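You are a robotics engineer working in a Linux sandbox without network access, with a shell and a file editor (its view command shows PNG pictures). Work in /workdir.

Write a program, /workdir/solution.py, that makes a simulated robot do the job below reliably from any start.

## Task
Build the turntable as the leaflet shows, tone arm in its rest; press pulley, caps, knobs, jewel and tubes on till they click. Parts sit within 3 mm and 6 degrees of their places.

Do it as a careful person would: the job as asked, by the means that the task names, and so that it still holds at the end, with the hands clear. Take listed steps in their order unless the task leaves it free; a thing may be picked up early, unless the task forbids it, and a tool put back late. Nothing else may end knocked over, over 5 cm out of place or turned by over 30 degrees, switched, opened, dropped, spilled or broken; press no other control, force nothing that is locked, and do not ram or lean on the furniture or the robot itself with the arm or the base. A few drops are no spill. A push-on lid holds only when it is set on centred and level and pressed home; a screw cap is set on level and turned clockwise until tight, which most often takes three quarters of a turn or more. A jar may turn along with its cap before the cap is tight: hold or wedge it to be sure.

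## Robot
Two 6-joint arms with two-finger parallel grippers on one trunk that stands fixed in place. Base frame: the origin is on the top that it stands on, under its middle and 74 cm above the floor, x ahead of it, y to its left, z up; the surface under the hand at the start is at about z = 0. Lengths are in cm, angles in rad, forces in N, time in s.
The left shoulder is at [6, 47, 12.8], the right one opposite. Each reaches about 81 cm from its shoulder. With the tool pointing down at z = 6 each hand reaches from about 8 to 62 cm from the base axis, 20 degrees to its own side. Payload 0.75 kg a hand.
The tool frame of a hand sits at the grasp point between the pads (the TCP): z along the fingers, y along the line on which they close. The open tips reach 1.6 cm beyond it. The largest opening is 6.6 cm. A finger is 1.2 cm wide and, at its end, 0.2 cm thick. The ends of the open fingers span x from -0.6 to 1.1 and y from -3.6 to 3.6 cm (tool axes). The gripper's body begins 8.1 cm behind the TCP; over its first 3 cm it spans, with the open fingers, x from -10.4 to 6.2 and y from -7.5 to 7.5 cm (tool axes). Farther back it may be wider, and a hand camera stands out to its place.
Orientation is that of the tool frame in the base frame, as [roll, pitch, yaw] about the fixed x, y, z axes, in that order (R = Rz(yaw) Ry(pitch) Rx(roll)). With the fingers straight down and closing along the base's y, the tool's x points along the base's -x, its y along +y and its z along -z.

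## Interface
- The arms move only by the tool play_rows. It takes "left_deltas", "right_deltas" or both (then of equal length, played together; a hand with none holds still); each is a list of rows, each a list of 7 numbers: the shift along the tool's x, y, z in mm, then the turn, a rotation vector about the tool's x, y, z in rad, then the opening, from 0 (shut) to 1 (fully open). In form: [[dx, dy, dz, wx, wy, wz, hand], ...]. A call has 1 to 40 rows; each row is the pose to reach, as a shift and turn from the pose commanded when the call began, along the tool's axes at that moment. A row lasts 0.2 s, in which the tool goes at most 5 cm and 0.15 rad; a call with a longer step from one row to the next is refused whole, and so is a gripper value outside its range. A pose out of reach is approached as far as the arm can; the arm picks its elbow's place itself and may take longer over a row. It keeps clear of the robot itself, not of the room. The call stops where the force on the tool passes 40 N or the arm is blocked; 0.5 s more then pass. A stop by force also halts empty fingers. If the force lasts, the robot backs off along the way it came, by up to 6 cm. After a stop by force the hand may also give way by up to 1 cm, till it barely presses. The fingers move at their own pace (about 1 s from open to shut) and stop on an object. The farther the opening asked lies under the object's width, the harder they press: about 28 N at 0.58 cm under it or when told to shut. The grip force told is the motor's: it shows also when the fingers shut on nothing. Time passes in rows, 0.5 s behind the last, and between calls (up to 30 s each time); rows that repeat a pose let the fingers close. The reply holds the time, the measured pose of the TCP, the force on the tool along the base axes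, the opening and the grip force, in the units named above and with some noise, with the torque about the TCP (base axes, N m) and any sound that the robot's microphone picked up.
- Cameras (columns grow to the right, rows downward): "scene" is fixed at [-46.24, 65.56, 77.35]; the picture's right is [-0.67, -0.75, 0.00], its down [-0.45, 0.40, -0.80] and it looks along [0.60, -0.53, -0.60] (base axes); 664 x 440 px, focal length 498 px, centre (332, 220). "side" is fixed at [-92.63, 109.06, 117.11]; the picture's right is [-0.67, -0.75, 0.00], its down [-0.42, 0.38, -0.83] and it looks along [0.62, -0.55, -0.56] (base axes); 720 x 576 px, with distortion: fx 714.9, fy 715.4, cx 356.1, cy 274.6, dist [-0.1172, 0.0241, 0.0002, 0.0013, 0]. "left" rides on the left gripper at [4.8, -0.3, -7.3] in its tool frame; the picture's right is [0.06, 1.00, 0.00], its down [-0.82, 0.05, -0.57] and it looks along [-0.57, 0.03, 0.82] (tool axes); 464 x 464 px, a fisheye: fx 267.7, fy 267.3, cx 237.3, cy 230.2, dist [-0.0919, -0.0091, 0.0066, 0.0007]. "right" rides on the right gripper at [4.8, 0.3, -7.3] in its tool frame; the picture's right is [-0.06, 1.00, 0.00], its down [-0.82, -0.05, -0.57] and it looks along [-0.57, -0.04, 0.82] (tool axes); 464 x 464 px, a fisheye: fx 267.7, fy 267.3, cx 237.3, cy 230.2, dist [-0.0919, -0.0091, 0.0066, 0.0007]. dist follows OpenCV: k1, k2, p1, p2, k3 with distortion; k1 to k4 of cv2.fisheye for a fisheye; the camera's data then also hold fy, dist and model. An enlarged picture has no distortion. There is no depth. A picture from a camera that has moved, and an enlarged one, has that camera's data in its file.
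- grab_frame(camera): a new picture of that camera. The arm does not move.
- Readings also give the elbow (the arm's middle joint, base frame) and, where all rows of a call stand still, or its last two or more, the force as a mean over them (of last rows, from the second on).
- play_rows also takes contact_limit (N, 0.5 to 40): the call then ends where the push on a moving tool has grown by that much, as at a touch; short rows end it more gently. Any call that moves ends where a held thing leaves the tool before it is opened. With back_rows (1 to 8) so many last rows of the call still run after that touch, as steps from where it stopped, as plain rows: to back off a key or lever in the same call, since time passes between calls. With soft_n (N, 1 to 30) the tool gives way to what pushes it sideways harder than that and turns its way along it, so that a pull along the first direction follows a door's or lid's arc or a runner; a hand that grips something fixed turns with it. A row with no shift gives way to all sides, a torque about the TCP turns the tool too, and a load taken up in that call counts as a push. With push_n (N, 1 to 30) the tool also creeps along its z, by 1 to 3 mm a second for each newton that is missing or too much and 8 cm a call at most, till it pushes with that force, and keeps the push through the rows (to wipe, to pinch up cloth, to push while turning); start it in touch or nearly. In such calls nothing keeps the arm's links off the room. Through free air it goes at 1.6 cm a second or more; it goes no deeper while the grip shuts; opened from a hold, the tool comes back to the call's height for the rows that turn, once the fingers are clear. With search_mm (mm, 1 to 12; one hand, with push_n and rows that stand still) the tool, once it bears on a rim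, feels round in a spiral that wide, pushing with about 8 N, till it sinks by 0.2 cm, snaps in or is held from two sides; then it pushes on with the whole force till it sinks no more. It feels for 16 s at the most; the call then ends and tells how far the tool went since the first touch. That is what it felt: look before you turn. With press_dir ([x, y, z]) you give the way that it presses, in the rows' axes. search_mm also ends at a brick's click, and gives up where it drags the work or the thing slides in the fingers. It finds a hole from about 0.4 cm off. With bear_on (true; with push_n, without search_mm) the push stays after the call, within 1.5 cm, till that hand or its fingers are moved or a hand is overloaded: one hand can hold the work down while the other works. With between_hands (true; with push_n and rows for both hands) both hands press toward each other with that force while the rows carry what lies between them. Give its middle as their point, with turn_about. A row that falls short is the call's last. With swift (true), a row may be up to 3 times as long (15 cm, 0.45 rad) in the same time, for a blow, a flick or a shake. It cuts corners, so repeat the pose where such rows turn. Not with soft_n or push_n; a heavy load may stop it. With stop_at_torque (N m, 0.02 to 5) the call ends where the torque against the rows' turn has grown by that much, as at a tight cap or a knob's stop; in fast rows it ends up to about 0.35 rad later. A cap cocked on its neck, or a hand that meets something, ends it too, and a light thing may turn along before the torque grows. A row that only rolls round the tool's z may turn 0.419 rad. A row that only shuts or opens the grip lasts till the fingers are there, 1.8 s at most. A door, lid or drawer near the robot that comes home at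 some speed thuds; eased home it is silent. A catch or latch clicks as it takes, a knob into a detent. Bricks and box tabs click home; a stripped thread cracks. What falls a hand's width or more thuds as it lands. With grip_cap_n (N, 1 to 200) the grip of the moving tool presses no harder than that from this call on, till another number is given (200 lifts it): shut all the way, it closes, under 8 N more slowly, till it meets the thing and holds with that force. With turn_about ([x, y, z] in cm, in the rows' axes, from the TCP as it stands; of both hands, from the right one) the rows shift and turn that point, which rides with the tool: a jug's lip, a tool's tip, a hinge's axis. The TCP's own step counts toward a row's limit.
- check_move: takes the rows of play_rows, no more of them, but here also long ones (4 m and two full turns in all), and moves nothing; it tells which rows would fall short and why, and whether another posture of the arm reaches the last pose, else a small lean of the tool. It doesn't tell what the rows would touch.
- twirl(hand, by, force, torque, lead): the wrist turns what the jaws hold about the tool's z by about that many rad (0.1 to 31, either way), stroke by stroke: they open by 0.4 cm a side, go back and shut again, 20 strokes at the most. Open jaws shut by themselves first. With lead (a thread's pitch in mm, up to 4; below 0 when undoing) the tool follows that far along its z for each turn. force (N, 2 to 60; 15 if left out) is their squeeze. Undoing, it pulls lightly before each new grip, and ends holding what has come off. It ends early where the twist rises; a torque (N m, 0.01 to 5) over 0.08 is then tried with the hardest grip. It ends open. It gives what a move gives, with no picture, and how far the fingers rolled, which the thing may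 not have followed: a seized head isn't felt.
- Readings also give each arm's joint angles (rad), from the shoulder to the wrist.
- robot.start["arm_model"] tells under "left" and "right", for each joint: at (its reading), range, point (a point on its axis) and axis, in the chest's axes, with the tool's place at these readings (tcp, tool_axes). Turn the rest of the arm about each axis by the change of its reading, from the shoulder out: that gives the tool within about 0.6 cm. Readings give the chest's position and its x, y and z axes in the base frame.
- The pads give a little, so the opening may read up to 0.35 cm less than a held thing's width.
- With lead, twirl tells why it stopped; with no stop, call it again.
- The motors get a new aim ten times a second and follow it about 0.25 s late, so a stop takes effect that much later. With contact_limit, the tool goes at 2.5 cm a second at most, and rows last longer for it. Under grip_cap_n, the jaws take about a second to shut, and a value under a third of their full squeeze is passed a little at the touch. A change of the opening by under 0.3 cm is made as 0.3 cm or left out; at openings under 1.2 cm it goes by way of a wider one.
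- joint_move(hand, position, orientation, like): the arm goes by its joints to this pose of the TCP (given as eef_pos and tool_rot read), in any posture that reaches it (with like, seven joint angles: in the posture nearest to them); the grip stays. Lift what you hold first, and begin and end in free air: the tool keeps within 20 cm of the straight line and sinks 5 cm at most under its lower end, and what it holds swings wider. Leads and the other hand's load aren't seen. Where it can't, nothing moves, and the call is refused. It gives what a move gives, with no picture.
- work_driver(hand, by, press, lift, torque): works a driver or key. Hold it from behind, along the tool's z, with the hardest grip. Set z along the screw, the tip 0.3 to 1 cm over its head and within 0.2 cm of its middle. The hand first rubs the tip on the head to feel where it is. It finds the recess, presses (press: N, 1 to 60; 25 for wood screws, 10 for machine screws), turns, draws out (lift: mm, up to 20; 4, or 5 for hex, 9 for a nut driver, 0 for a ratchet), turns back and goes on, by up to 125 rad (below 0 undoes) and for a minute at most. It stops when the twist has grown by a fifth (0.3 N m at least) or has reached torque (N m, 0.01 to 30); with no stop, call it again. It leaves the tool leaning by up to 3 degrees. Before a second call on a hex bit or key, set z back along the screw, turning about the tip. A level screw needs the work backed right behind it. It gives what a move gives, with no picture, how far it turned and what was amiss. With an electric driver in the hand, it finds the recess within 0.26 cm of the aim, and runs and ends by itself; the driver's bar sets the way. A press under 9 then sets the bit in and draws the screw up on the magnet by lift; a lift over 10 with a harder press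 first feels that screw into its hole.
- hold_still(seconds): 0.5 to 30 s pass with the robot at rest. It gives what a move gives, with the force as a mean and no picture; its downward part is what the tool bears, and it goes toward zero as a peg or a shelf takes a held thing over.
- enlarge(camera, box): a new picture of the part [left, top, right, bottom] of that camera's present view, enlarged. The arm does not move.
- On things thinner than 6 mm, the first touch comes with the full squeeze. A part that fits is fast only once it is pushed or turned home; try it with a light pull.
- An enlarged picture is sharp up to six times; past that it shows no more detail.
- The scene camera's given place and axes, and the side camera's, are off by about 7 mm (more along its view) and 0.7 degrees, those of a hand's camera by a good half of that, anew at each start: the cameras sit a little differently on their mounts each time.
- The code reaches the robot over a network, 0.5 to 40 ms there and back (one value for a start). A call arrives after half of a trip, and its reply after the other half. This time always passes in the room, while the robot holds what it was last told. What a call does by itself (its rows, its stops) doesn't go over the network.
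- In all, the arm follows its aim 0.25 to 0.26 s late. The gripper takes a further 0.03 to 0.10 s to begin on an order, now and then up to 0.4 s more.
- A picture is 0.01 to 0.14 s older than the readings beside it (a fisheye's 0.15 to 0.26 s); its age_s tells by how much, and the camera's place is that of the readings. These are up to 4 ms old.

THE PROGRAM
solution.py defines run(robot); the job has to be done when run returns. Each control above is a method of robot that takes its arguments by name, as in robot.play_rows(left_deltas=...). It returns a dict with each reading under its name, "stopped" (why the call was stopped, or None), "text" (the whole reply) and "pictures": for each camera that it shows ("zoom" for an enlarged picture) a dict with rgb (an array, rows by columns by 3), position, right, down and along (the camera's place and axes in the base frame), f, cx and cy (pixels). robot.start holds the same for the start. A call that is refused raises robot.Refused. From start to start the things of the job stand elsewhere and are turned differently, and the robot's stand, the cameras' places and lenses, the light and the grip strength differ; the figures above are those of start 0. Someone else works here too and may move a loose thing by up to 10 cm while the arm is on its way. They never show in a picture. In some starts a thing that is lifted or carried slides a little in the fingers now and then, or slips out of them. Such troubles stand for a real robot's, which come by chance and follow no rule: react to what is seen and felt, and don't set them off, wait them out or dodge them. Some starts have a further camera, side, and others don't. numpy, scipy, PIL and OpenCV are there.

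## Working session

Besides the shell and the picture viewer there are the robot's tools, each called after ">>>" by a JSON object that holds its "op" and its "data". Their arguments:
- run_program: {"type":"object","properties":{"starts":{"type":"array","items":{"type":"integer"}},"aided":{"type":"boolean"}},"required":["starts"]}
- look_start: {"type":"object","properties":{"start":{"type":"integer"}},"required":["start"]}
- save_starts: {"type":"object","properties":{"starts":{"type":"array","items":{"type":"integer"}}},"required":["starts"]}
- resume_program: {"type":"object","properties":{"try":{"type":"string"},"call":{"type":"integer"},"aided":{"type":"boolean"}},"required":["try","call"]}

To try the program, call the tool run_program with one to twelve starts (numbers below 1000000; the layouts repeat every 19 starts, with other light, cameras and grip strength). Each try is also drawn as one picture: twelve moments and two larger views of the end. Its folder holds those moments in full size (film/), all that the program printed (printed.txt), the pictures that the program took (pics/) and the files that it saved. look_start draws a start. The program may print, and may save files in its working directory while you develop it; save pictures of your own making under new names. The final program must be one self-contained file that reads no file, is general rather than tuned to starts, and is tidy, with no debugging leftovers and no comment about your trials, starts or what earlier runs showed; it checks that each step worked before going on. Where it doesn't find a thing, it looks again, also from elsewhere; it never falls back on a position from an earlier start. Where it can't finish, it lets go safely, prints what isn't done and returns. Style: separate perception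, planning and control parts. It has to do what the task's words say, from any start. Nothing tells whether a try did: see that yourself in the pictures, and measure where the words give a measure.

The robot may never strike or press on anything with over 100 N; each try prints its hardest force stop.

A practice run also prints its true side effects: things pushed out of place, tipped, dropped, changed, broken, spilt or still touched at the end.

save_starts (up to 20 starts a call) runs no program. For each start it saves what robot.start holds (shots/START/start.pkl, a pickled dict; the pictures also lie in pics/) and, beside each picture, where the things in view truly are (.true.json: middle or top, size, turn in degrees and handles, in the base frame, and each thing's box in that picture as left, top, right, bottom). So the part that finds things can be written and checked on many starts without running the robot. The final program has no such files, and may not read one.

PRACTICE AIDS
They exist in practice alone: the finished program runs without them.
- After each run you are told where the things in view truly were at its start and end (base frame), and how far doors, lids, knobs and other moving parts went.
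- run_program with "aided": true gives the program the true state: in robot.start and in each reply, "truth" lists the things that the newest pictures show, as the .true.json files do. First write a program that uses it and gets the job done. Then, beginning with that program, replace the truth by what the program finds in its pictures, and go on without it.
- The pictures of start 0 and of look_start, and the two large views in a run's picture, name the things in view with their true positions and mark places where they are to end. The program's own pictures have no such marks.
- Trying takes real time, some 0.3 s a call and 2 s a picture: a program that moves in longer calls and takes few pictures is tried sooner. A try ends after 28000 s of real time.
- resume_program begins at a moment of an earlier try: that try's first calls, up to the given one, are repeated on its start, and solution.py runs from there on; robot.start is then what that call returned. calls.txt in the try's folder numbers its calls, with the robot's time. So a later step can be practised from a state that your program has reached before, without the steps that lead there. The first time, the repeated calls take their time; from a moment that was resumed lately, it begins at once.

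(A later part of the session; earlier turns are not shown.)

```bash
cd /workdir && cat src/60_control.py src/65_rig.py src/70_scout.py
```

```text
# =============================================================================
# Control: driving one arm
# =============================================================================

# How far (degrees) a joint's aim must lead it to move it forward or backward, and the same per N m of load.
LEAD_FORWARD = np.radians([[0.28, 0.08, -0.15, 0.14, 0.2, 0.37], [0.0, -0.055, 0.0, -0.9, -1.0, 0.0]])
LEAD_BACKWARD = np.radians([[-0.28, -0.31, -1.13, -0.14, -0.08, -0.37], [0.0, -0.18, 0.0, -0.9, -1.0, 0.0]])
JOINT_TOLERANCE = np.radians([0.05, 0.05, 0.07, 0.1, 0.1, 0.25])


class Trouble(Exception):
    """Something did not go as planned."""


class Arm:
    """Drives an arm by its joints, making up for their friction and sag. Poses given and returned are true ones."""

    def __init__(self, robot, side, model):
        self.robot, self.side, self.model = robot, side, model
        self.aim = None
        self.aim_known = False
        self.jaws = 1.0
        self.load = None         # the part that the fingers should hold, with its pose in the tool's frame
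        self.load_width = 0.0
        self.clicked = False
        self.trim = np.zeros((2, 6))
        self.note(robot.start)

    def note(self, reply):
        self.read = joints_for(self.side, read_pose(reply, self.side))
        self.opening = reply[f"{self.side}_opening"]
        self.clicked |= any(sound in reply["text"].partition("heard:")[2] for sound in ("snap", "click"))

    @property
    def joints(self):
        return self.model.true_joints(self.read)

    @property
    def pose(self):
        return tool_pose(self.side, self.joints)

    @property
    def holds(self):
        return self.load is not None and abs(self.opening + 0.1 - self.load_width) < 0.35

    def lead(self, q, forward):
        load = gravity_load(self.side, q)
        return np.where(forward, LEAD_FORWARD[0] + LEAD_FORWARD[1] * load + self.trim[0],
                        LEAD_BACKWARD[0] + LEAD_BACKWARD[1] * load + self.trim[1])

    def jump(self, q):
        """Goes to these joint readings in the robot's own way, which also makes the arm's aim known."""
        T = tool_pose(self.side, q)
        flip = -1.0 if self.side == "left" else 1.0
        like = [flip * q[0], q[1], 0.0, q[2], flip * q[3], q[4], flip * q[5]]
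        self.note(self.robot.joint_move(hand=self.side, position=T[:3, 3].tolist(), like=np.array(like).tolist(),
                                        orientation=Rotation.from_matrix(T[:3, :3]).as_euler("xyz").tolist()))
        self.aim, self.aim_known = q.copy(), True

    def rows_to(self, aims):
        back = inverse(tool_pose(self.side, self.aim))
        steps = [back @ tool_pose(self.side, aim) for aim in aims]
        return [(10 * step[:3, 3]).tolist() + rotvec(step[:3, :3]).tolist() + [self.jaws] for step in steps]

    def play(self, aims):
        for first in range(0, len(aims), 40):
            batch = aims[first:first + 40]
            reply = self.robot.play_rows(**{f"{self.side}_deltas": self.rows_to(batch)})
            self.aim = batch[-1]
            self.note(reply)
            if reply["stopped"]:
                self.aim, self.aim_known = self.read.copy(), False
                raise Trouble(f"the {self.side} arm was stopped: {reply['stopped']}")
            if self.load and not self.holds:
                raise Trouble(f"the {self.side} hand does not hold the part")

    def follow(self, path, rest=1, free=True):
        """Runs through true joint angles, a row each. In `free` air, what the joints miss trims their leads."""
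        at, aim, aims = self.read, self.aim, []
        way = np.zeros(6, int)
        for q in map(self.model.read_joints, path):
            moves, forward = np.abs(q - at) > JOINT_TOLERANCE, q > at
            aim, at = np.where(moves, q + self.lead(q, forward), aim), np.where(moves, q, at)
            way = np.where(moves, np.where(forward, 1, -1), way)
            aims.append(aim)
        self.play(aims + [aim] * rest)
        if free and self.aim_known:
            self.trim += 0.45 * np.clip(at - self.read, -0.02, 0.02) * [way > 0, way < 0]

    def reach(self, *poses, speed=2.0, **options):
        """Takes the tool through these poses in straight lines."""
        poses = [self.pose, *poses]
        path = [self.joints] + [q for a, b in zip(poses, poses[1:]) for q in straight(self.side, a, b)]
        self.follow(paced(self.side, path, speed), **options)

    def settle(self, goal, aside, along):
        """Corrects the tool till it is near enough to the goal, sideways and in height."""
        for _ in range(4):
            miss = difference(goal, self.pose)
            if np.linalg.norm(miss[:2]) < aside and abs(miss[2]) < along and abs(miss[5]) < 0.012:
                break
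            self.follow([joints_for(self.side, goal)])

    def press(self, tool, point, force, wiggle=0.0):
        """Pushes straight down at a point, with the tool drawn towards a pose. A side force may circle meanwhile."""
        q = self.model.read_joints(joints_for(self.side, tool))
        sinking = joints_for(self.side, shifted(tool, -0.5 * UP)) > joints_for(self.side, tool)
        pushes = [-force * UP]
        if wiggle:
            pushes += [rot_z(k * math.pi / 3) @ [wiggle, 0.0, -force] for k in range(7)] + pushes
        aims = [q + self.lead(q, sinking) + wind_up(self.side, self.joints, push, point) for push in pushes]
        self.play(self.ramp(aims[0]) + aims)

    def relax(self):
        """Takes the load off the joints, leaving the tool where it is."""
        self.play(self.ramp(self.read + (self.lead(self.read, True) + self.lead(self.read, False)) / 2))

    def ramp(self, aim):
        return list(np.linspace(self.aim, aim, 2 + int(np.abs(aim - self.aim).max() / 0.03))[1:])

    def set_jaws(self, opening):
        self.jaws, self.load = opening / FULL_OPENING, None
        self.play([self.aim])

    def grasp(self, load, width):
        """Shuts the fingers and checks that they have met something of this width."""
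        self.set_jaws(0.0)
        self.load, self.load_width = load, width
        self.play([self.aim])


class Rig:
    """Both arms with their cameras. One arm works at a time, while the other is parked."""

    def __init__(self, robot, world):
        self.robot, self.world = robot, world
        start = robot.start
        self.models = {side: ArmModel(side, inverse(read_pose(start, side)) @ camera_pose(start["pictures"][side]))
                       for side in SIDES}
        self.arms = {side: Arm(robot, side, self.models[side]) for side in SIDES}
        self.working = None

    def begin(self):
        for side in sorted(SIDES, key=lambda side: -abs(self.arms[side].pose[1, 3])):
            self.arms[side].jump(parking(side))

    def obstacles(self, side, without=None):
        return Obstacles(side, self.world, without)

    def scenery(self, side, without=None):
        """The known solids that may stand in the way of this arm's camera."""
        return self.world.furniture() + BASE_PLATES + self.world.things(without) + other_arm(side)

    def use(self, side):
        """Parks the other arm, if need be, and returns this one."""
        if self.working not in (None, side):
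            self.travel(self.working, parking(self.working))
        self.working = side
        return self.arms[side]

    def in_reach(self, side, tool):
        """Whether the robot lets the tool go there; near its own body it is asked."""
        arm = self.arms[side]
        hand = apply(tool, Hull.BODY_POINTS)
        if np.linalg.norm((hand - SHOULDER[side])[:, :2], axis=1).min() > 19 and nearest(MAST, hand, 8.0) >= 8.0:
            return True
        above = joints_for(side, raised(side, tool, 20.0))
        path = [*np.linspace(arm.joints, above, 6)[1:], joints_for(side, tool)]
        rows = arm.rows_to([arm.model.read_joints(q) for q in path])
        return "every row is in reach" in self.robot.check_move(**{f"{side}_deltas": rows})["text"]

    def travel(self, side, goal):
        arm = self.use(side)
        if not arm.aim_known:
            arm.reach(raised(side, arm.pose, max(arm.pose[2, 3] + 3.0, 16.0)))
            arm.jump(arm.read)
        hull = Hull(max(arm.opening, arm.jaws * FULL_OPENING), arm.load.solids if arm.load else ())
        path = route(self.obstacles(side), arm.joints, goal, hull)
        if path is None:
            raise Trouble(f"no clear way for the {side} arm")
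        arm.follow(paced(side, path), rest=2)

    def look(self, side):
        arm = self.arms[side]
        picture = Picture(self.robot.grab_frame(camera=side)["pictures"][side])
        return View(arm.model, arm.read, arm.opening, picture)

    def zoom(self, view, point, radius):
        """An enlarged picture of a ball about a point of the base frame. The arm must not have moved since the view."""
        local = apply(inverse(view.camera), point)
        size = view.picture.size[0]
        half = np.clip(1.1 * radius * view.picture.scale(local), size / 12, size / 2)
        middle = np.clip(view.picture.project(local), half, size - half)
        box = np.round([*(middle - half), *(middle + half)]).astype(int).tolist()
        return Picture(self.robot.enlarge(camera=view.side, box=box)["pictures"]["zoom"])


# =============================================================================
# Control: looking round
# =============================================================================

SURE = 0.52     # the score from which a sighting is believed


def believable(fit):
    return fit.support > 0.4 and fit.count > 150


class Scout:
    """Moves the cameras about to find the plinth, calibrate the arms and find the parts."""

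    def __init__(self, rig):
        self.rig, self.world = rig, rig.world
        self.calibration = Calibration(rig.models)
        self.last_view = {}

    def look_from(self, side, q):
        self.rig.arms[side].jaws = 1.0
        self.rig.travel(side, q)
        view = self.last_view[side] = self.rig.look(side)
        return view

    def find_plinth(self):
        """Looks over the middle of the table till the plinth shows. Returns that view and the fit."""
        for (x, y), side in itertools.product(((27, 0), (24, 12), (24, -12), (38, 0), (30, 25), (30, -25)), SIDES):
            options = viewpoints(self.rig.obstacles(side), self.rig.models[side].camera, np.array([x, y, DECK_HEIGHT]),
                                 (40.0,), (0.4, 0.6, 0.2, 0.8), (0,))
            for q, _, _ in itertools.islice(options, 1):
                view = self.look_from(side, q)
                fit = discover_plinth(view, self.world.turntable())
                if believable(fit):
                    self.world.plinth = on_table(view.camera @ fit.pose)
                    return view, fit
        raise Trouble("the plinth is not to be found")

    def calibrate(self):
        """Looks at the plinth in several postures of each arm, and maps the table from the same views."""
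        view, fit = self.find_plinth()
        views = [view]
        self.learn(view, fit)
        for side in sorted(SIDES, key=lambda side: side != view.side):
            good = 0
            for q in self.postures_to_calibrate(side):
                view = self.look_from(side, q)
                views.append(view)
                if not good:
                    self.calibration.add_fingers(side, sight_fingers(view, [view.picture]))
                fit = sight_plinth(view, PLINTH, self.world.plinth, 2.0 if good > 1 else 6.0)
                if believable(fit):
                    self.learn(view, fit)
                    good += 1
                if good == 5:
                    break
            if good < 3:
                raise Trouble(f"the {side} camera does not make out the plinth")
        map_table(self.world, views)
        return views

    def learn(self, view, fit):
        self.calibration.add_plinth(view.side, view.read, fit)
        self.world.plinth = self.calibration.solve(self.world.plinth)

    def postures_to_calibrate(self, side):
        """Yields joint angles that show the plinth, each as unlike those before as can be."""
        options = [q for q, _, _ in viewpoints(self.rig.obstacles(side), self.rig.models[side].camera,
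                                               self.world.plinth[:3, 3], (26.0, 36.0), (0.0, 0.2, 0.4, 0.6, 0.8),
                                               (0, 75, -75, 150, -150))]
        taken = []
        for _ in range(min(9, len(options))):
            taken.append(max(options, key=lambda q: min([np.linalg.norm((q - past) * [2, 2, 2, 1, 2, 0.6]) for past in taken]
                                                        or [-abs(q[5]) - q[1]])))
            yield taken[-1]

    def search(self, wanted, about=None, views=()):
        """Looks over the table, first near the point `about`, till no part of the wanted kinds is missing."""
        rig, coverage, views = self.rig, Coverage(self.world, about), list(views)
        for _ in range(24):
            if not set(wanted) & set(self.world.missing()):
                return True
            choice = coverage.best_view(self.last_view, {side: rig.obstacles(side) for side in SIDES},
                                        {side: rig.scenery(side) for side in SIDES})
            if choice is not None:
                view = self.look_from(*choice)
                unknown = self.examine(view)
                coverage.strike(view, self.in_view(view), unknown)
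                if views:
                    views.append(view)
                    map_table(self.world, views)
        return not set(wanted) & set(self.world.missing())

    def in_view(self, view, without=None):
        return self.rig.scenery(view.side, without) + arm_links(view.side, view.model.true_joints(view.read))[:2]

    def examine(self, view):
        """Enlarges what the view shows besides the known things. Returns the spots that remain unknown."""
        unknown = []
        while True:
            spots = [spot for spot in unexplained_spots(view, self.world, self.in_view(view))
                     if all(np.linalg.norm(spot.point - other.point) > 1.0 for other in unknown)]
            worthwhile = [spot for spot in spots if unit(view.camera[:3, 3] - spot.point)[2] > 0.72]
            if not worthwhile or not self.world.missing():
                return unknown + spots
            spot = min(worthwhile, key=lambda spot: (not spot.whole, np.linalg.norm(spot.point - view.camera[:3, 3])))
            if not self.identify(view, spot):
                unknown.append(spot)

    def identify(self, view, spot):
        closeup = Closeup(view, self.rig.zoom(view, spot.point, spot.radius + 2.5), self.in_view(view))
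        kinds = [kind for kind in KINDS if kind.extent < 2.2 * spot.radius + (1.0 if spot.whole else 2.5)]
        sightings = closeup.recognise(kinds, spot.point, min(spot.radius + 1.0, 5.0))
        return bool(sightings) and sightings[0].score > SURE and self.world.take_note(sightings[0].part)
```

```bash
cd /workdir && cat src/80_fitter.py src/90_run.py; cat dev/hooks.py dev/res.py dev/rl.py dev/calls.py dev/ed.py
```

```text
# =============================================================================
# Control: taking the parts and fitting them
# =============================================================================

RECOGNISED = 0.42        # the score from which a part is believed to be where it was expected
HOME = 0.25              # a part that is nearer than this to its home is down
CLICK_FORCES = (16.0, 24.0, 30.0, 34.0)
AIM_OFFSETS = [(0, 0, 0)] * 3 + [(0.12, 0, 0), (-0.12, 0, 0), (0, 0.12, 0), (0, -0.12, 0)]


class Fitter:
    """Brings the parts to their seats one at a time, and checks each step."""

    def __init__(self, rig, scout):
        self.rig, self.scout, self.world = rig, scout, rig.world
        self.last_place = None      # where a part that has gone missing was last known to be

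    def fit(self, seat):
        failures = collections.Counter()
        for _ in range(12):
            move = self.choose(seat, failures)
            try:
                if self.pick(move):
                    if move.seat:
                        return self.insert(move)
                    self.put_down(move, move.place)
            except Trouble as trouble:
                print(f"{seat.kind.name}: {trouble}; trying again")
                failures[move.grip] += 1
                self.recover(move)
        raise Trouble(f"the {seat.kind.name} could not be fitted")

    def choose(self, seat, failures):
        """The next move towards filling a seat. Missing parts are looked for first."""
        if self.last_place is not None:
            self.scout.search(KINDS, self.last_place)
            self.last_place = None
        move = next_move(self.world, seat, self.rig.in_reach, failures)
        if move is None:
            missing = seat.kind in self.world.missing()
            raise Trouble(f"the {seat.kind.name} " + ("is not to be found" if missing else "cannot be reached"))
        return move

    def pick(self, move):
        """Looks at the part from just above, and takes it if it lies as was planned for."""
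        part, side, kind = move.part, move.grip.side, move.part.kind
        arm = self.rig.use(side)
        arm.jaws = opening_for(kind, move.grip) / FULL_OPENING
        rise = apply(part.pose, kind.points)[:, 2].max() - apply(move.pick, PINCH)[2] + 2.2
        self.rig.travel(side, joints_for(side, raised(side, move.pick, move.pick[2, 3] + rise)))
        view = self.rig.look(side)
        closeup = Closeup(view, view.picture, self.scout.in_view(view, part))
        sighting = closeup.refine(closeup.try_out(kind, part.pose[:3, :3], part.centre, part.level, 1.5)[1])
        self.world.loose.remove(part)
        self.last_place = part.centre
        if sighting.score < RECOGNISED:
            return False
        held = inverse(move.pick) @ part.pose
        goal = sighting.part.pose @ inverse(held)
        gap = self.rig.obstacles(side).gap(joints_for(side, goal), Hull(arm.opening))
        if np.linalg.norm(sighting.part.centre - part.centre) > 1.0 or gap < 0.1:
            self.world.loose.append(sighting.part)
            return False
        move.pick = goal
        arm.reach(raised(side, goal, goal[2, 3] + rise - 1.0), shifted(goal, UP), goal, speed=1.5)
        arm.settle(goal, 0.12, 0.1)
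        if arm.pose[2, 3] > goal[2, 3] + 0.4:
            raise Trouble("the fingers came down on something")
        actual = inverse(arm.pose) @ sighting.part.pose
        arm.grasp(Part(kind, shifted(actual, (held - actual)[:3, 3] * [0, 1, 0])), kind.widths[move.grip.spin])
        self.last_place = None
        return True

    def look_at_load(self, arm):
        """Learns how the part sits in the fingers. Returns the view."""
        view = self.rig.look(arm.side)
        held, fit = sight_held(view, arm.load)
        if fit.support > 0.25:
            arm.load.pose = held
        return view

    def put_down(self, move, tool):
        """Sets the held part down where it would rest with the tool at this pose."""
        arm, kind = self.rig.arms[move.grip.side], move.part.kind
        level = Part(kind, tool @ inverse(move.grip.tool(kind))).level
        self.rig.travel(arm.side, joints_for(arm.side, shifted(tool, 1.5 * UP)))
        self.look_at_load(arm)
        part = Part(kind, settled(kind, tool @ arm.load.pose))
        part.pose = resting(kind, part.pose[:3, :3], np.array([*part.centre[:2], level]))
        goal = part.pose @ inverse(arm.load.pose)
        arm.reach(goal, speed=0.6)
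        arm.settle(goal, 0.2, 0.06)
        self.let_go(arm)
        self.world.loose.append(part)

    def let_go(self, arm):
        """Opens the fingers and draws them up clear of the part."""
        top = apply(arm.pose @ arm.load.pose, arm.load.kind.points)[:, 2].max()
        arm.set_jaws(min(arm.load_width + 0.8, FULL_OPENING))
        arm.reach(raised(arm.side, arm.pose, arm.pose[2, 3] + top - apply(arm.pose, PINCH)[2] + 2.5), free=False)

    def insert(self, move):
        arm, seat = self.rig.arms[move.grip.side], move.seat
        depth = seat.mouth - seat.height
        hover = raised(arm.side, move.place, move.place[2, 3] + depth + 1.2)
        self.rig.travel(arm.side, joints_for(arm.side, hover))
        for offset in AIM_OFFSETS:
            way = self.take_aim(arm, seat, offset)
            arm.reach(way.tool(depth + 0.4), speed=0.8)
            arm.settle(way.tool(depth + 0.4), 0.06, 0.2)
            if self.slide_down(arm, way, depth, HOME + 0.2 * seat.clicks):
                break
            arm.relax()
            arm.reach(raised(arm.side, arm.pose, hover[2, 3]), hover, speed=1.0, free=False)
        else:
            raise Trouble("it does not go onto its seat")
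        self.press_home(arm, way, seat)
        self.last_place = way.home[:3, 3]
        self.let_go(arm)
        self.check_fitted(arm, seat)
        self.world.filled.append(seat)
        self.last_place = None

    def take_aim(self, arm, seat, offset):
        """Sights the held part and its seat in one picture."""
        view = self.look_at_load(arm)
        screens = [view.hand, (arm.load.solids, inverse(arm.model.camera))]
        plinth, fit = sight_seat(view, self.world.turntable(), self.world.plinth, seat, screens)
        if fit.support < 0.3:
            raise Trouble("the plinth is not where it was")
        return Approach(seat, shifted(plinth, offset), arm.load.pose, arm.pose)

    def slide_down(self, arm, way, depth, near):
        """Lowers the part step by step, and jiggles it where it sticks. Returns whether it came `near` its home."""
        stuck = 0
        while (height := way.height(arm.pose)) > near and stuck < 4:
            if stuck:
                arm.press(way.tool(height - 0.1), way.foot(arm.pose), 2.0 + 2.0 * stuck, wiggle=1.5)
            else:
                step = min(height, height - depth + 0.5 if height > depth - 0.3 else 1.2)
                arm.reach(way.tool(height - step), speed=0.25 if height > depth - 0.3 else 0.8, free=False)
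            gained = height - way.height(arm.pose)
            stuck = 0 if gained > (0.25 if stuck else step - 0.25) else stuck + 1
        return height <= near

    def press_home(self, arm, way, seat):
        start, arm.clicked = way.tool(way.height(arm.pose)), False
        for force in CLICK_FORCES if seat.clicks else (4.0,):
            arm.press(shifted(start, UP * (arm.pose[2, 3] - start[2, 3])), way.foot(arm.pose), force)
            if arm.clicked:
                break
        arm.relax()
        if seat.clicks and not arm.clicked:
            print(f"{seat.kind.name}: no click heard")

    def check_fitted(self, arm, seat):
        step, fit = sight_fitted(self.rig.look(arm.side), self.world, seat)

    def recover(self, move):
        """Leaves the hand empty and in free air after something has gone wrong."""
        arm = self.rig.arms[move.grip.side]
        if arm.holds:
            return self.put_down(move, move.pick)
        if arm.load:
            self.last_place = (arm.pose @ arm.load.pose)[:3, 3]
        arm.set_jaws(opening_for(move.part.kind, move.grip))
        arm.reach(raised(arm.side, arm.pose, arm.pose[2, 3] + 4.0), free=False)


def run(robot):
    world = World()
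    rig = Rig(robot, world)
    scout = Scout(rig)
    fitter = Fitter(rig, scout)
    try:
        rig.begin()
        scout.search(KINDS, views=scout.calibrate())
        for seat in STEPS:
            fitter.fit(seat)
    except (Trouble, robot.Refused) as trouble:
        print(f"Stopped: {trouble}.")
    rig.travel(rig.working, parking(rig.working))
    undone = [seat.kind.name for seat in STEPS if seat not in world.filled]
    print("Not fitted: " + ", ".join(undone) if undone else "The turntable is built.")


# ---- development hooks (never in the final program)
import pickle, time, traceback, base64, zlib
LOG=[]; CALLS=[]; DEV={}; RESUME=None
OUT=[]
def print(*a,**k): OUT.append(' '.join(map(str,a)))
def say(*a): print(*[np.round(x,2).tolist() if isinstance(x,(np.ndarray,float,np.floating)) else x for x in a])
def pack(c):
    c=dict(c); c['png']=cv2.imencode('.png',np.asarray(c.pop('rgb'))[...,::-1])[1]; return c
def hook(owner,name):
    def deco(f):
        old=owner[name] if isinstance(owner,dict) else getattr(owner,name)
        new=lambda *a,**k: f(old,*a,**k)
        owner.__setitem__(name,new) if isinstance(owner,dict) else setattr(owner,name,new)
    return deco
@hook(Picture,'__init__')
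def _(old,self,data): old(self,data); self.data=data
def vdump(view):
    if not hasattr(view,'dump'): view.dump=dict(h=view.side,q=view.read,op=view.opening,c=pack(view.picture.data),nominal=view.model.nominal_camera)
    return dict(view=view.dump,errors=view.model.errors.copy())
def wdump(w): return dict(plinth=w.plinth,stand=w.stand.corners,table=w.table,loose=[(p.kind.name,p.pose.copy()) for p in w.loose],filled=[STEPS.index(s) for s in w.filled])
def log(what,view=None,**k): LOG.append(dict(what=what,n=len(CALLS),step=DEV.get('step'),world=wdump(DEV['rig'].world),**(vdump(view) if view else {}),**k))
class Counting:
    def __init__(self,robot): self._r=robot
    def __getattr__(self,name):
        f=getattr(self._r,name)
        if name in('start','Refused') or not callable(f): return f
        def g(**k):
            c=dict(name=name,step=DEV.get('step'),phase=DEV.get('phase')); CALLS.append(c); r=f(**k)
            if name in('play_rows','joint_move'):
                c.update({x:r.get(x) for x in('time_s','stopped','heard')})
                if r['stopped'] or r.get('heard') not in(None,'snap'): say('   !',len(CALLS),c['phase'],r['stopped'],r.get('heard'))
            return r
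        return g
@hook(Rig,'__init__')
def _(old,self,robot,world): DEV['rig']=self; old(self,robot,world)
@hook(Arm,'note')
def _(old,self,r):
    old(self,r); s=self.side
    if CALLS: CALLS[-1].update(side=s,aim=None if self.aim is None else self.aim.copy(),read=self.read,op=self.opening,F=r[s+'_contact_force'],T=r[s+'_wrist_torque'],grip=r[s+'_grip_force'])
@hook(Rig,'look')
def _(old,self,side):
    v=old(self,side); a=self.arms[side]; log('look',v,phase=DEV.get('phase'),load=a.load and (a.load.kind.name,a.load.pose.copy())); return v
@hook(Rig,'zoom')
def _(old,self,view,point,radius):
    p=old(self,view,point,radius); log('zoom',view,zoom=pack(p.data),point=point,radius=radius); return p
def phased(cls,name):
    @hook(cls,name)
    def _(old,*a,**k):
        was=DEV.get('phase'); DEV['phase']=name
        try: return old(*a,**k)
        finally: DEV['phase']=was
for n in('pick','put_down','insert','take_aim','slide_down','press_home','check_fitted','recover','let_go'): phased(Fitter,n)
for n in('search','calibrate'): phased(Scout,n)
def snapshot(f):
    r=f.rig; return dict(world=wdump(r.world),working=r.working,arms={s:dict(nominal=a.model.nominal_camera,errors=a.model.errors.copy(),aim=a.aim.copy(),jaws=a.jaws,trim=a.trim.copy(),known=a.aim_known) for s,a in r.arms.items()})
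@hook(Fitter,'fit')
def _(old,self,seat):
    i=DEV['step']=STEPS.index(seat)
    if seat in self.world.filled: return
    if i>=DEV.get('until',99): raise Trouble('dev stop')
    log('step',state=snapshot(self)); say(i,seat.kind.name,'call',len(CALLS)); return old(self,seat)
@hook(Fitter,'choose')
def _(old,self,*a):
    t=time.process_time(); m=old(self,*a); say(' move',m.grip.side,m.grip.spin,m.grip.tilt,'seat' if m.seat else 'relay',m.part.centre,'cost',m.cost,'cpu',round(time.process_time()-t)); log('move',kind=m.part.kind.name,pose=m.part.pose.copy(),pick=m.pick,place=m.place); return m
@hook(Closeup,'refine')
def _(old,self,part):
    s=old(self,part)
    if DEV.get('phase')=='pick': say(' hover',s.score,s.part.centre)
    return s
@hook(globals(),'sight_held')
def _(old,view,load):
    g,f=old(view,load); d=difference(g,load.pose); say(' held',f.support,d[:3],np.degrees(d[3:]).round(0)); return g,f
@hook(globals(),'sight_fitted')
def _(old,*a):
    r=old(*a); d,f=r[:2]; say(' after',f.support,d[:3],np.degrees(d[3:]).round(0)); return r
@hook(Fitter,'slide_down')
def _(old,self,arm,way,*a):
    k=len(CALLS); off=lambda q: way.foot(tool_pose(arm.side,arm.model.true_joints(q)))-way.home[:3,3]
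    try: return old(self,arm,way,*a)
    finally: say(' down',off(CALLS[k-1]['read']),[round(float(off(c['read'])[2]),2) for c in CALLS[k:] if 'read' in c],off(arm.read)[:2]); DEV['way']=way
@hook(Fitter,'press_home')
def _(old,self,arm,way,*a):
    k=len(CALLS); off=lambda q: way.foot(tool_pose(arm.side,arm.model.true_joints(q)))-way.home[:3,3]
    try: return old(self,arm,way,*a)
    finally: say(' press',*[(np.round(c['F']).astype(int).tolist(),round(float(off(c['read'])[2]),2),c['heard'] or '') for c in CALLS[k:] if 'read' in c],'snaps',sum(c.get('heard')=='snap' for c in CALLS if c['step']==DEV['step']))
@hook(Scout,'search')
def _(old,self,*a,**k):
    n=len(CALLS); m=[x.name for x in self.world.missing()]; r=old(self,*a,**k); say(' search',m if len(m)<5 else len(m),'->',[x.name for x in self.world.missing()],'calls',len(CALLS)-n); return r
@hook(globals(),'run')
def _(old,robot):
    try:
        if RESUME:
            S=pickle.loads(zlib.decompress(base64.b64decode(RESUME))); KN={k.name:k for k in KINDS}; CALLS.extend(dict(name='old',step=None) for _ in range(S['n']))
            def begin(rig):
                W,d=rig.world,S['world']; W.plinth=d['plinth']; W.stand=Block(d['stand']); W.table=d['table']; W.loose=[Part(KN[n],p) for n,p in d['loose']]; W.filled=[STEPS[i] for i in d['filled']]; rig.working=S['working']
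                for s,a in rig.arms.items():
                    d=S['arms'][s]; a.model.nominal_camera=d['nominal']; a.model.set(d['errors']); a.aim,a.jaws,a.trim,a.aim_known=d['aim'],d['jaws'],d['trim'],d['known']
            robot.start.setdefault('pictures',{})
            for s in SIDES: robot.start['pictures'].setdefault(s,dict(position=[0,0,0],right=[1,0,0],down=[0,1,0],along=[0,0,1]))
            Rig.begin=begin; Scout.calibrate=lambda self: self.last_view.update({s:self.rig.look(s) for s in SIDES}) or []
        old(Counting(robot))
    except Exception: print(traceback.format_exc()[-900:])
    log('end'); pickle.dump(LOG,open('log.pkl','wb')); pickle.dump(CALLS,open('calls.pkl','wb'))
    open('dev.txt','w').write('\n'.join(OUT)+'\n'); import sys; sys.stdout.write(OUT[-1][:150])
# res.py run start step [until] : builds solution.py that resumes at the beginning of that step; prints the call number
import sys,pickle,base64,zlib,os
run,s,step=map(int,sys.argv[1:4]); L=pickle.load(open(f'/workdir/runs/{run:03d}_start{s}/log.pkl','rb'))
l=[l for l in L if l['what']=='step' and l['step']==step][0]; S=dict(l['state'],n=l['n'])
open('/tmp/resume.py','w').write("RESUME=%r\n"%base64.b64encode(zlib.compress(pickle.dumps(S))).decode()+(f"DEV['until']={sys.argv[4]}\n" if len(sys.argv)>4 else ''))
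os.system('/workdir/dev/build.sh dev/hooks.py /tmp/resume.py'); print(f'{run:03d}_start{s}',l['n'])
exec(open('/workdir/dev/sv.py').read())
KN={k.name:k for k in KINDS}
def load_log(run,s): return pickle.load(open(f'/workdir/runs/{run:03d}_start{s}/log.pkl','rb'))
def mkworld(d):
    W=World(); W.plinth=d['plinth']; W.stand=Block(d['stand']); W.table=d['table']; W.loose=[Part(KN[n],p) for n,p in d['loose']]; W.filled=[STEPS[i] for i in d['filled']]; return W
_vc={}
def mkview(l):
    d=l['view']
    if id(d) not in _vc:
        m=ArmModel(d['h'],d['nominal']); _vc[id(d)]=(d,View(m,d['q'],d['op'],load_pic(d['c'])))
    v=_vc[id(d)][1]; v.model.set(l['errors']); return v
def scenery(v,W,without=None):
    o=SIDES[v.side=='left']; return W.furniture()+BASE_PLATES+W.things(without)+whole_arm(o,parking(o))+arm_links(v.side,v.model.true_joints(v.read))[:2]
def mkclose(l):
    v=mkview(l); W=mkworld(l['world']); return Closeup(v,load_pic(l['zoom']),scenery(v,W)),W
def tdist(s,name,c):
    L=[np.array(t['centre'])-c for t in truths.load(s%19) if name in t['name']]
    return min(L,key=np.linalg.norm) if L else None
import pickle,sys,numpy as np
np.set_printoptions(precision=2,suppress=True,linewidth=200)
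run,s,a,b=map(int,sys.argv[1:5]); C=pickle.load(open(f'/workdir/runs/{run:03d}_start{s}/calls.pkl','rb'))
for i,c in enumerate(C,1):
    if a<=i<=b and 'read' in c and (len(sys.argv)<6 or c['side']==sys.argv[5]):
        print(i,c['side'][0],(c['phase'] or '')[:7],'lag',np.degrees(c['aim']-c['read']),'q',c['read'],'F',np.round(c['F']).astype(int),'op',c['op'],c['heard'] or '','STOP' if c['stopped'] else '')
def sub(path, a, b):
    path='/workdir/'+path; s=open(path).read(); assert s.count(a)==1,(path,a[:60],s.count(a)); open(path,'w').write(s.replace(a,b))
def between(path, a, b, new):
    "replace from the start of a up to (not including) b; b None = end of file"
    path='/workdir/'+path; s=open(path).read(); assert s.count(a)==1,(path,a[:60],s.count(a)); i=s.index(a); j=len(s) if b is None else s.index(b,i); open(path,'w').write(s[:i]+new+s[j:])
```

```bash
cd /workdir && ls runs runs/013_start1 | head -80; cat dev/sv.py; for s in 1 2; do echo == $s; cat runs/013_start$s/dev.txt | cut -c1-220; done
```

```text
runs:
002_start1
003_start1
004_start1
005_start1
005_start14
005_start18
005_start3
006_start1
007_start1
007_start14
008_start1
009_start1
010_start0
010_start1
010_start14
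010_start18
010_start3
010_start7
011_start2
011_start4
011_start5
011_start6
012_start1
013_start1
013_start2
013_start5
013_start6
014_start5

runs/013_start1:
calls.pkl
calls.txt
film
film.png
log.pkl
pics
printed.txt
solution.py
exec(open('/workdir/dev/ba.py').read())
import json,truths
def load_views(s,run='010'):
    V=pickle.load(open(f'/workdir/runs/{run}_start{s}/log.pkl','rb')); st=pickle.load(open(f'/workdir/shots/{s}/start.pkl','rb'))
    M={h:ArmModel(h,inverse(read_pose(st,h))@camera_pose(st['pictures'][h])) for h in SIDES}
    views=[View(M[v['h']],v['q'],v['op'],load_pic(v['c'])) for v in V]
    for v,w in zip(views,V): v.other=w['other']
    return M,views
def calibrated(s):
    M,V=load_views(s); E,P=pickle.load(open('/workdir/data/cal010.pkl','rb'))[s]
    for h in SIDES: M[h].set(E[h])
    return M,V,P
== 1
== 2cat: runs/013_start1/dev.txt: No such file or directory
cat: runs/013_start2/dev.txt: No such file or directory
```

View /workdir/start0/pics/000_scene.png

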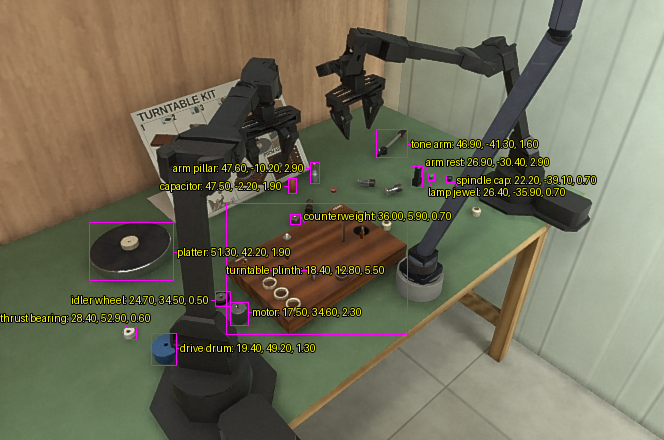

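```bash
cd /workdir && cat runs/013_start1/printed.txt | cut -c1-200 | head -150
```

```text
 search 20 -> [] calls 35
0 motor call 65
 move left 0 0 seat [23.18, 26.93, 2.27] cost 1.14 cpu 10
 hover 0.64 [23.29, 26.89, 2.26]
 held 0.61 [0.07, -0.01, -0.09] [0.0, 1.0, -0.0]
 down [-0.09, 0.05, 2.63] [2.0, 1.06, 0.67, 0.18] [-0.02, 0.01]
 press ([-2, 3, 7], 0.13, '') ([-4, 6, -4], 0.14, '') snaps 0
 after 0.55 [-0.0, 0.0, 0.03] [-0.0, -1.0, 0.0]
1 motor pulley call 149
 move right 0 -20 seat [8.02, -34.14, 0.65] cost 2.1 cpu 2
 hover 0.77 [8.23, -34.45, 0.63]
 held 0.53 [-0.02, -0.01, 0.01] [-0.0, 0.0, -0.0]
 down [-0.04, -0.04, 1.22] [0.98, 0.45] [-0.12, -0.28]
motor pulley: no click heard
 press ([6, 9, 10], 0.13, '') ([1, -4, 14], -0.31, '') ([3, -1, 27], -0.34, '') ([-3, -15, 28], -0.35, '') ([-1, -3, -4], -0.26, '') snaps 0
 after 0.12 [-0.0, 0.0, 0.02] [-0.0, -0.0, -0.0]
2 idler wheel call 172
 move right 0 20 seat [14.34, 2.23, 0.42] cost 2.16 cpu 5
 hover 0.78 [14.5, 1.95, 0.32]
 held 0.59 [-0.02, -0.0, 0.04] [0.0, -0.0, -0.0]
 down [-0.04, -0.02, 1.43] [1.09, 0.4, -0.01] [0.07, -0.07]
 press ([2, 4, 12], -0.01, '') ([-6, -9, -2], 0.09, '') snaps 0
 after 0.61 [0.0, -0.01, -0.02] [1.0, -0.0, 0.0]
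3 thrust bearing call 234
 move left 0 0 seat [16.04, 26.12, 0.59] cost 1.14 cpu 0
 hover 0.71 [16.1, 26.19, 0.58]
 held 0.53 [0.03, 0.01, -0.02] [0.0, 1.0, -0.0]
 down [-0.04, 0.01, 6.58] [6.11, 5.48, 3.95, 2.59, 1.45, 0.22] [0.0, 0.03]
 press ([1, 1, 5], 0.04, '') ([-3, 4, 0], 0.04, '') snaps 0
 after 0.62 [-0.01, 0.0, -0.12] [-0.0, -0.0, -0.0]
4 drive drum call 255
 move left 0 0 seat [16.77, 35.78, 1.22] cost 1.04 cpu 0
 hover 0.7 [16.87, 35.92, 1.23]
 held 0.63 [-0.01, 0.01, -0.01] [-0.0, -0.0, 0.0]
 down [-0.04, 0.06, 5.32] [4.98, 3.92, 2.55, 1.4, 0.12] [-0.01, -0.01]
 press ([4, -3, 9], 0.05, '') ([2, -4, 4], 0.06, '') snaps 0
 after 0.6 [-0.01, -0.0, 0.06] [-0.0, -0.0, -0.0]
5 idler cap call 277
 move right 0 20 seat [34.27, -51.76, 0.52] cost 2.12 cpu 3
 hover 0.74 [34.37, -51.84, 0.53]
 held 0.51 [-0.02, -0.01, -0.02] [-0.0, -1.0, 0.0]
 down [0.06, 0.03, 1.33] [0.37] [0.01, 0.06]
   ! 295 press_home stopped in row 2 (right hand): the force on the tool passed its limit at 40 N (the readings are from after the stop); the commanded pose is now the measured one None
 press ([7, 19, 17], -0.16, '') ([4, 11, 25], -0.19, '') ([-4, -9, -3], -0.09, '') snaps 0
idler cap: the right arm was stopped: stopped in row 2 (right hand): the force on the tool passed its limit at 40 N (the readings are from after the stop); the commanded pose is now the measured one; 
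 held 0.43 [-0.25, -0.0, -0.08] [-0.0, -0.0, 0.0]
 move right 0 20 seat [34.67, -51.77, 0.53] cost 2.41 cpu 7
 hover 0.75 [34.84, -51.77, 0.54]
 held 0.52 [0.02, -0.01, -0.02] [-0.0, -1.0, 0.0]
 down [0.04, 0.03, 1.21] [0.32] [0.01, 0.13]
   ! 321 press_home stopped in row 2 (right hand): the force on the tool passed its limit at 40 N (the readings are from after the stop); the commanded pose is now the measured one None
 press ([12, 24, 9], -0.01, '') ([6, 16, 26], -0.17, '') ([-6, -10, -2], 0.03, '') snaps 0
idler cap: the right arm was stopped: stopped in row 2 (right hand): the force on the tool passed its limit at 40 N (the readings are from after the stop); the commanded pose is now the measured one; 
 held 0.41 [-0.27, -0.0, -0.06] [-0.0, 0.0, 0.0]
 move right 0 30 seat [35.14, -51.7, 0.53] cost 2.71 cpu 8
 hover 0.75 [35.25, -51.97, 0.54]
 held 0.46 [-0.08, -0.01, -0.02] [-0.0, -0.0, 0.0]
 down [0.04, 0.02, 0.9] [0.09] [0.07, 0.09]
idler cap: no click heard
 press ([5, 11, 17], 0.04, '') ([5, 13, 20], -0.11, '') ([8, 17, 27], -0.13, '') ([8, 16, 32], -0.14, '') ([0, -1, 0], -0.08, '') snaps 0
 after 0.65 [-0.0, 0.0, 0.2] [-0.0, -0.0, 0.0]
6 lamp jewel call 352
 move right 0 0 seat [44.7, -24.49, 0.7] cost 1.37 cpu 2
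 hover 0.74 [44.58, -24.74, 0.72]
 held 0.41 [-0.07, -0.01, -0.0] [-0.0, -0.0, 0.0]
 down [-0.05, -0.07, 1.22] [0.35] [-0.01, -0.0]
 press ([4, 8, 11], -0.12, '') ([3, 6, 23], -0.37, 'snap') ([1, 1, 1], -0.35, '') snaps 1
 after 0.59 [-0.0, 0.0, -0.08] [-0.0, -0.0, 0.0]
7 knob call 374
 move right 0 20 seat [41.32, -29.4, 0.85] cost 1.57 cpu 2
 hover 0.75 [41.25, -29.61, 0.95]
 held 0.52 [-0.06, -0.01, -0.07] [-0.0, -1.0, 0.0]
 down [-0.02, -0.05, 1.4] [0.71, 0.32] [0.05, 0.06]
 press ([5, 13, 14], -0.16, 'snap') ([1, 3, 1], -0.16, '') snaps 1
 after 0.58 [-0.0, 0.0, 0.05] [-0.0, -0.0, -0.0]
8 knob call 393
 move right 0 0 seat [32.14, -44.74, 0.79] cost 1.03 cpu 1
 hover 0.78 [32.09, -44.85, 0.9]
 held 0.57 [-0.09, -0.01, -0.09] [-0.0, -1.0, -0.0]
 down [-0.03, 0.04, 1.46] [0.52, 0.04] [0.08, 0.03]
   ! 409 press_home stopped in row 2 (right hand): the force on the tool passed its limit at 41 N (the readings are from after the stop); the commanded pose is now the measured one None
 press ([1, 2, 18], 0.01, '') ([2, 4, 20], -0.62, '') ([0, 1, 36], -0.63, '') ([-1, 0, 3], -0.61, '') snaps 0
knob: the right arm was stopped: stopped in row 2 (right hand): the force on the tool passed its limit at 41 N (the readings are from after the stop); the commanded pose is now the measured one; tryin
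 held 0.14 [0.0, 0.04, 0.01] [0.0, -0.0, 0.0]
 move right 0 12 seat [32.22, -44.86, 0.86] cost 1.22 cpu 1
 hover 0.74 [32.59, -44.71, 0.91]
 held 0.62 [-0.03, -0.01, -0.06] [-0.0, -1.0, 0.0]
 down [0.0, -0.06, 1.39] [0.53, 0.11] [0.04, 0.04]
 press ([1, 4, 16], 0.06, '') ([2, 5, 21], 0.05, '') ([0, 4, 24], -0.08, 'snap') ([-5, -4, 3], -0.06, '') snaps 1
 after 0.6 [0.0, 0.0, 0.01] [-0.0, -0.0, -0.0]
9 knob call 441
 move right 0 -12 seat [18.21, -49.67, 0.72] cost 1.33 cpu 0
 hover 0.79 [18.22, -49.76, 0.85]
 held 0.57 [-0.02, -0.01, -0.01] [-0.0, -0.0, -0.0]
 down [-0.06, -0.0, 1.34] [0.51, 0.05] [-0.04, 0.02]
 press ([2, 2, 19], -0.07, 'snap') ([-2, -4, -6], -0.06, '') snaps 1
 after 0.64 [-0.01, -0.0, 0.0] [-0.0, -1.0, -0.0]
10 capacitor call 458
 move right 0 0 seat [9.1, -20.25, 1.89] cost 1.0 cpu 0
 hover 0.74 [9.29, -20.53, 1.86]
 held 0.63 [-0.01, -0.01, 0.03] [0.0, 0.0, -0.0]
 down [-0.04, 0.03, 1.5] [0.1] [-0.03, -0.07]
 press ([5, 5, 14], 0.1, '') ([8, 10, 5], 0.1, '') snaps 0
 after 0.62 [0.0, -0.0, 0.03] [0.0, -0.0, 0.0]
11 tube call 477
 move right 0 50 seat [45.49, -38.37, 1.1] cost 3.58 cpu 7
 hover 0.64 [45.33, -38.49, 1.13]
 held 0.52 [0.05, -0.0, 0.04] [-0.0, 0.0, 0.0]
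 down [0.1, -0.06, 1.16] [0.44] [0.04, 0.04]
 press ([9, 13, 13], 0.04, 'snap') ([0, -2, 0], 0.05, '') snaps 1
 after 0.46 [0.0, -0.0, 0.03] [-0.0, 0.0, -0.0]
12 tube call 496
 move right 0 50 seat [46.57, -45.68, 1.09] cost 3.59 cpu 7
 hover 0.59 [46.46, -45.66, 1.1]
 held 0.5 [0.03, -0.01, -0.04] [0.0, 0.0, -0.0]
 down [-0.04, -0.05, 1.01] [0.4] [0.11, -0.01]
   ! 508 press_home stopped in row 3 (right hand): the force on the tool passed its limit at 43 N (the readings are from after the stop); the commanded pose is now the measured one None
 press ([12, 6, 17], 0.35, '') ([10, 7, 26], -0.26, '') ([-2, 0, 3], -0.23, '') snaps 0
tube: the right arm was stopped: stopped in row 3 (right hand): the force on the tool passed its limit at 43 N (the readings are from after the stop); the commanded pose is now the measured one; tryin
 held 0.32 [-0.35, -0.02, 0.34] [-0.0, -12.0, 0.0]
 move right 0 -42 seat [46.44, -45.64, 1.09] cost 3.63 cpu 7
 hover 0.49 [46.63, -45.6, 1.24]
 held 0.57 [-0.09, 0.01, -0.03] [-0.0, 1.0, -0.0]
 down [0.03, -0.05, 1.03] [-0.15] [-0.1, -0.03]
 press ([-3, 4, 35], -0.34, 'snap') ([-1, 0, 1], -0.33, '') snaps 1
 after 0.41 [0.0, 0.0, -0.05] [-0.0, 1.0, -0.0]
13 tube call 539
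 move right 0 58 seat [29.22, -24.46, 1.1] cost 4.06 cpu 7
 hover 0.5 [29.17, -24.59, 1.07]
 held 0.51 [-0.02, 0.0, -0.02] [0.0, -0.0, -0.0]
 down [0.02, -0.02, 1.05] [0.44] [0.02, -0.01]
 press ([14, 6, 30], -0.13, 'snap') ([-2, -2, 1], -0.09, '') snaps 1
 after 0.33 [-0.0, -0.0, 0.04] [0.0, -0.0, 0.0]
14 platter call 558
 move left 0 0 seat [40.98, 33.95, 1.86] cost 1.01 cpu 0
 hover 0.79 [41.05, 33.89, 1.91]
 held 0.69 [-0.03, 0.02, -0.06] [-0.0, -1.0, -0.0]
 down [-0.03, 0.19, 2.86] [1.9, 0.66, 0.06] [0.01, 0.25]
 press ([3, -2, 12], 0.04, '') ([-6, 9, -5], 0.06, '') snaps 0
 after 0.7 [0.01, 0.02, -0.0] [-0.0, -0.0, 0.0]
15 spindle cap call 583
 move right 0 -12 seat [59.94, -29.54, 0.69] cost 2.0 cpu 1
 hover 0.72 [60.08, -29.33, 0.75]
 held 0.46 [0.0, -0.01, -0.06] [-0.0, 0.0, -0.0]
 down [0.01, -0.01, 1.15] [0.56, 0.03] [0.04, -0.03]
 press ([4, 12, 13], -0.06, '') ([3, 12, 19], -0.09, '') ([6, 18, 24], -0.26, 'snap') ([7, 11, 7], -0.26, '') snaps 1
 after 0.59 [-0.0, -0.01, 0.01] [1.0, -0.0, 0.0]
16 arm rest call 603
 move right 90 0 seat [55.13, -29.65, 2.91] cost 1.16 cpu 0
 hover 0.53 [54.79, -29.9, 2.93]
```

```bash
cd /workdir && cat dev/ba.py | head -40; cat dev/plantest.py; cat dev/truths.py
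```

```text
exec(open('/workdir/dev/viz.py').read()); globals().update(load_src()); exec(open('/workdir/dev/model0.py').read())
import lib0
np.set_printoptions(precision=3,suppress=True,linewidth=200)
def bundle(make,p,views,poses,priors,free=None,reaches=(6,4,3,2,2),psig=0.1,verbose=True):
    """views: dict(pic,key,arg,screens,pre). model in camera = pre@poses[key]"""
    p=dict(p); p0=dict(p); free=list(p) if free is None else free; keys=list(poses); n=len(free); N=n+6*len(keys); poses=dict(poses); start=dict(poses)
    for reach in reaches:
        H=np.zeros((N,N)); g=np.zeros(N); rows=[]; cache={}
        def models(arg):
            if arg not in cache: cache[arg]=[make(p,arg)]+[make({**p,k:p[k]+1e-5},arg) for k in free]
            return cache[arg]
        for v in views:
            pic=v['pic']; pre=v.get('pre',np.eye(4)); T=pre@poses[v['key']]; eye=inverse(T)[:3,3]; M=models(v.get('arg')); S=M[0]
            near=min((apply(T,s.centre) for s in S),key=np.linalg.norm); sp=max(3.0137/pic.scale(near),0.0203)
            E=[s.edges(eye,sp) for s in S]; P,Tn=map(np.concatenate,zip(*E)); m=pic.shows(apply(T,P)); m[m]=~hidden_by(S,eye,P[m])
            for o,at in v.get('screens',()): m[m]=~hidden_by(o,inverse(at)[:3,3],apply(inverse(at)@T,P[m]))
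            if 'keep' in v: m&=v['keep'](P)
            if m.sum()<8: continue
            u,nr=pic.trace(apply(T,P[m]),Tn[m]@T[:3,:3].T); off,cl=pic.find_edges(u,nr,reach)
            J=np.zeros((m.sum(),n+6))
            for i in range(n):
                Q=[]
                for s,s0,e in zip(M[i+1],S,E):
                    same=np.array_equal(s.corners,s0.corners) if isinstance(s,Block) else (np.array_equal(s.profile,s0.profile) and s.rings==s0.rings and np.array_equal(s.at,s0.at))
                    if isinstance(s,Block): s.creases=s0.creases
                    q=e[0] if same else s.edges(eye,sp)[0]; Q.append(q if len(q)==len(e[0]) else e[0])
                J[:,i]=((pic.project(apply(T,np.concatenate(Q)[m]))-u)*nr).sum(1)/1e-5
            for i,st in enumerate(np.eye(6)*1e-5): J[:,n+i]=((pic.project(apply(pre@nudged(poses[v['key']],st),P[m]))-u)*nr).sum(1)/1e-5
            k=keys.index(v['key']); rows.append((np.r_[np.arange(n),n+6*k+np.arange(6)],J,off,cl)); v['res']=(off,cl)
        x=np.zeros(N)
        for w in (.6,.4,.3):
            H[:]=0; g[:]=0
            for idx,J,off,cl in rows:
                wt=cl**2/(1+((J@x[idx]-off)/(w*reach))**2)**2/(0.75*reach)**2; H[np.ix_(idx,idx)]+=J.T@(wt[:,None]*J); g[idx]+=J.T@(wt*off)
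            for i,k in enumerate(free): H[i,i]+=1/psig**2; g[i]+=(p0[k]-p[k])/psig**2
            for i,k in enumerate(keys): s=slice(n+6*i,n+6*i+6); H[s,s]+=priors[k]; g[s]+=priors[k]@difference(start[k],poses[k])
            x=np.linalg.solve(H,g)
        for i,k in enumerate(free): p[k]+=x[i]
        for i,k in enumerate(keys): poses[k]=nudged(poses[k],x[n+6*i:n+6*i+6])
    sd=np.sqrt(np.diag(np.linalg.inv(H)))
exec(open('/workdir/dev/rl.py').read())
import sys,time
def plan_all(W,verbose=True):
    for seat in STEPS:
        if seat in W.filled: continue
        t=time.time(); out=[]
        for _ in range(8):
            m=next_move(W,seat,lambda s,T:True,collections.Counter())
            if not m: print('NONE',seat.kind.name,[p.centre.round(1) for p in W.loose if p.kind is seat.kind]); break
            out.append(('' if m.part.kind is seat.kind else '['+m.part.kind.name+']')+f'{m.grip.side[0]}{m.grip.tilt}({m.cost:.1f})')
            W.loose.remove(m.part)
            if m.seat: break
            W.loose.append(Part(m.part.kind,m.place@inverse(m.pick)@m.part.pose)); out[-1]+=str(W.loose[-1].centre.round())
        W.filled.append(seat)
        if verbose: print(seat.kind.name[:9],'>'.join(out),f'{time.time()-t:.0f}s',end=' | ')
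    print()
def top(W,s=6):
    im=np.full((82*s,160*s,3),255,np.uint8); px=lambda p:np.stack([(80-p[:,1])*s,(76-p[:,0])*s],1).astype(np.int32)
    for so in W.furniture()+BASE_PLATES+W.things():
        cv2.polylines(im,[cv2.convexHull(px(so.surface(0.5 if so.slim else 2)))],True,(0,0,0),1)
    return im
if __name__=='__main__' and len(sys.argv)>2:
    for s in map(int,sys.argv[2:]):
        W=mkworld(load_log(int(sys.argv[1]),s)[-1]['world']); cv2.imwrite(f'/tmp/top{s}.png',top(W)); print(s,W.plinth[:2,3],np.degrees(yaw_of(W.plinth))); plan_all(W)
import json,glob,sys
def load(s):
    T={}
    for f in sorted(glob.glob(f'shots/{s}/pics/*.true.json')):
        for t in json.load(open(f))['things']:
            T.setdefault((t['name'],tuple(t['centre'])),t)
    return list(T.values())
if __name__=='__main__':
  for s in map(int,sys.argv[1:]):
    print('---',s)
    for t in load(s):
        print(' ',t['name'].ljust(18),t['centre'],t['size'],t['yaw'],t['tilt'],{k:v for k,v in t.items() if k not in('name','centre','size','yaw','tilt','box','foot_top_z')} or '')
```

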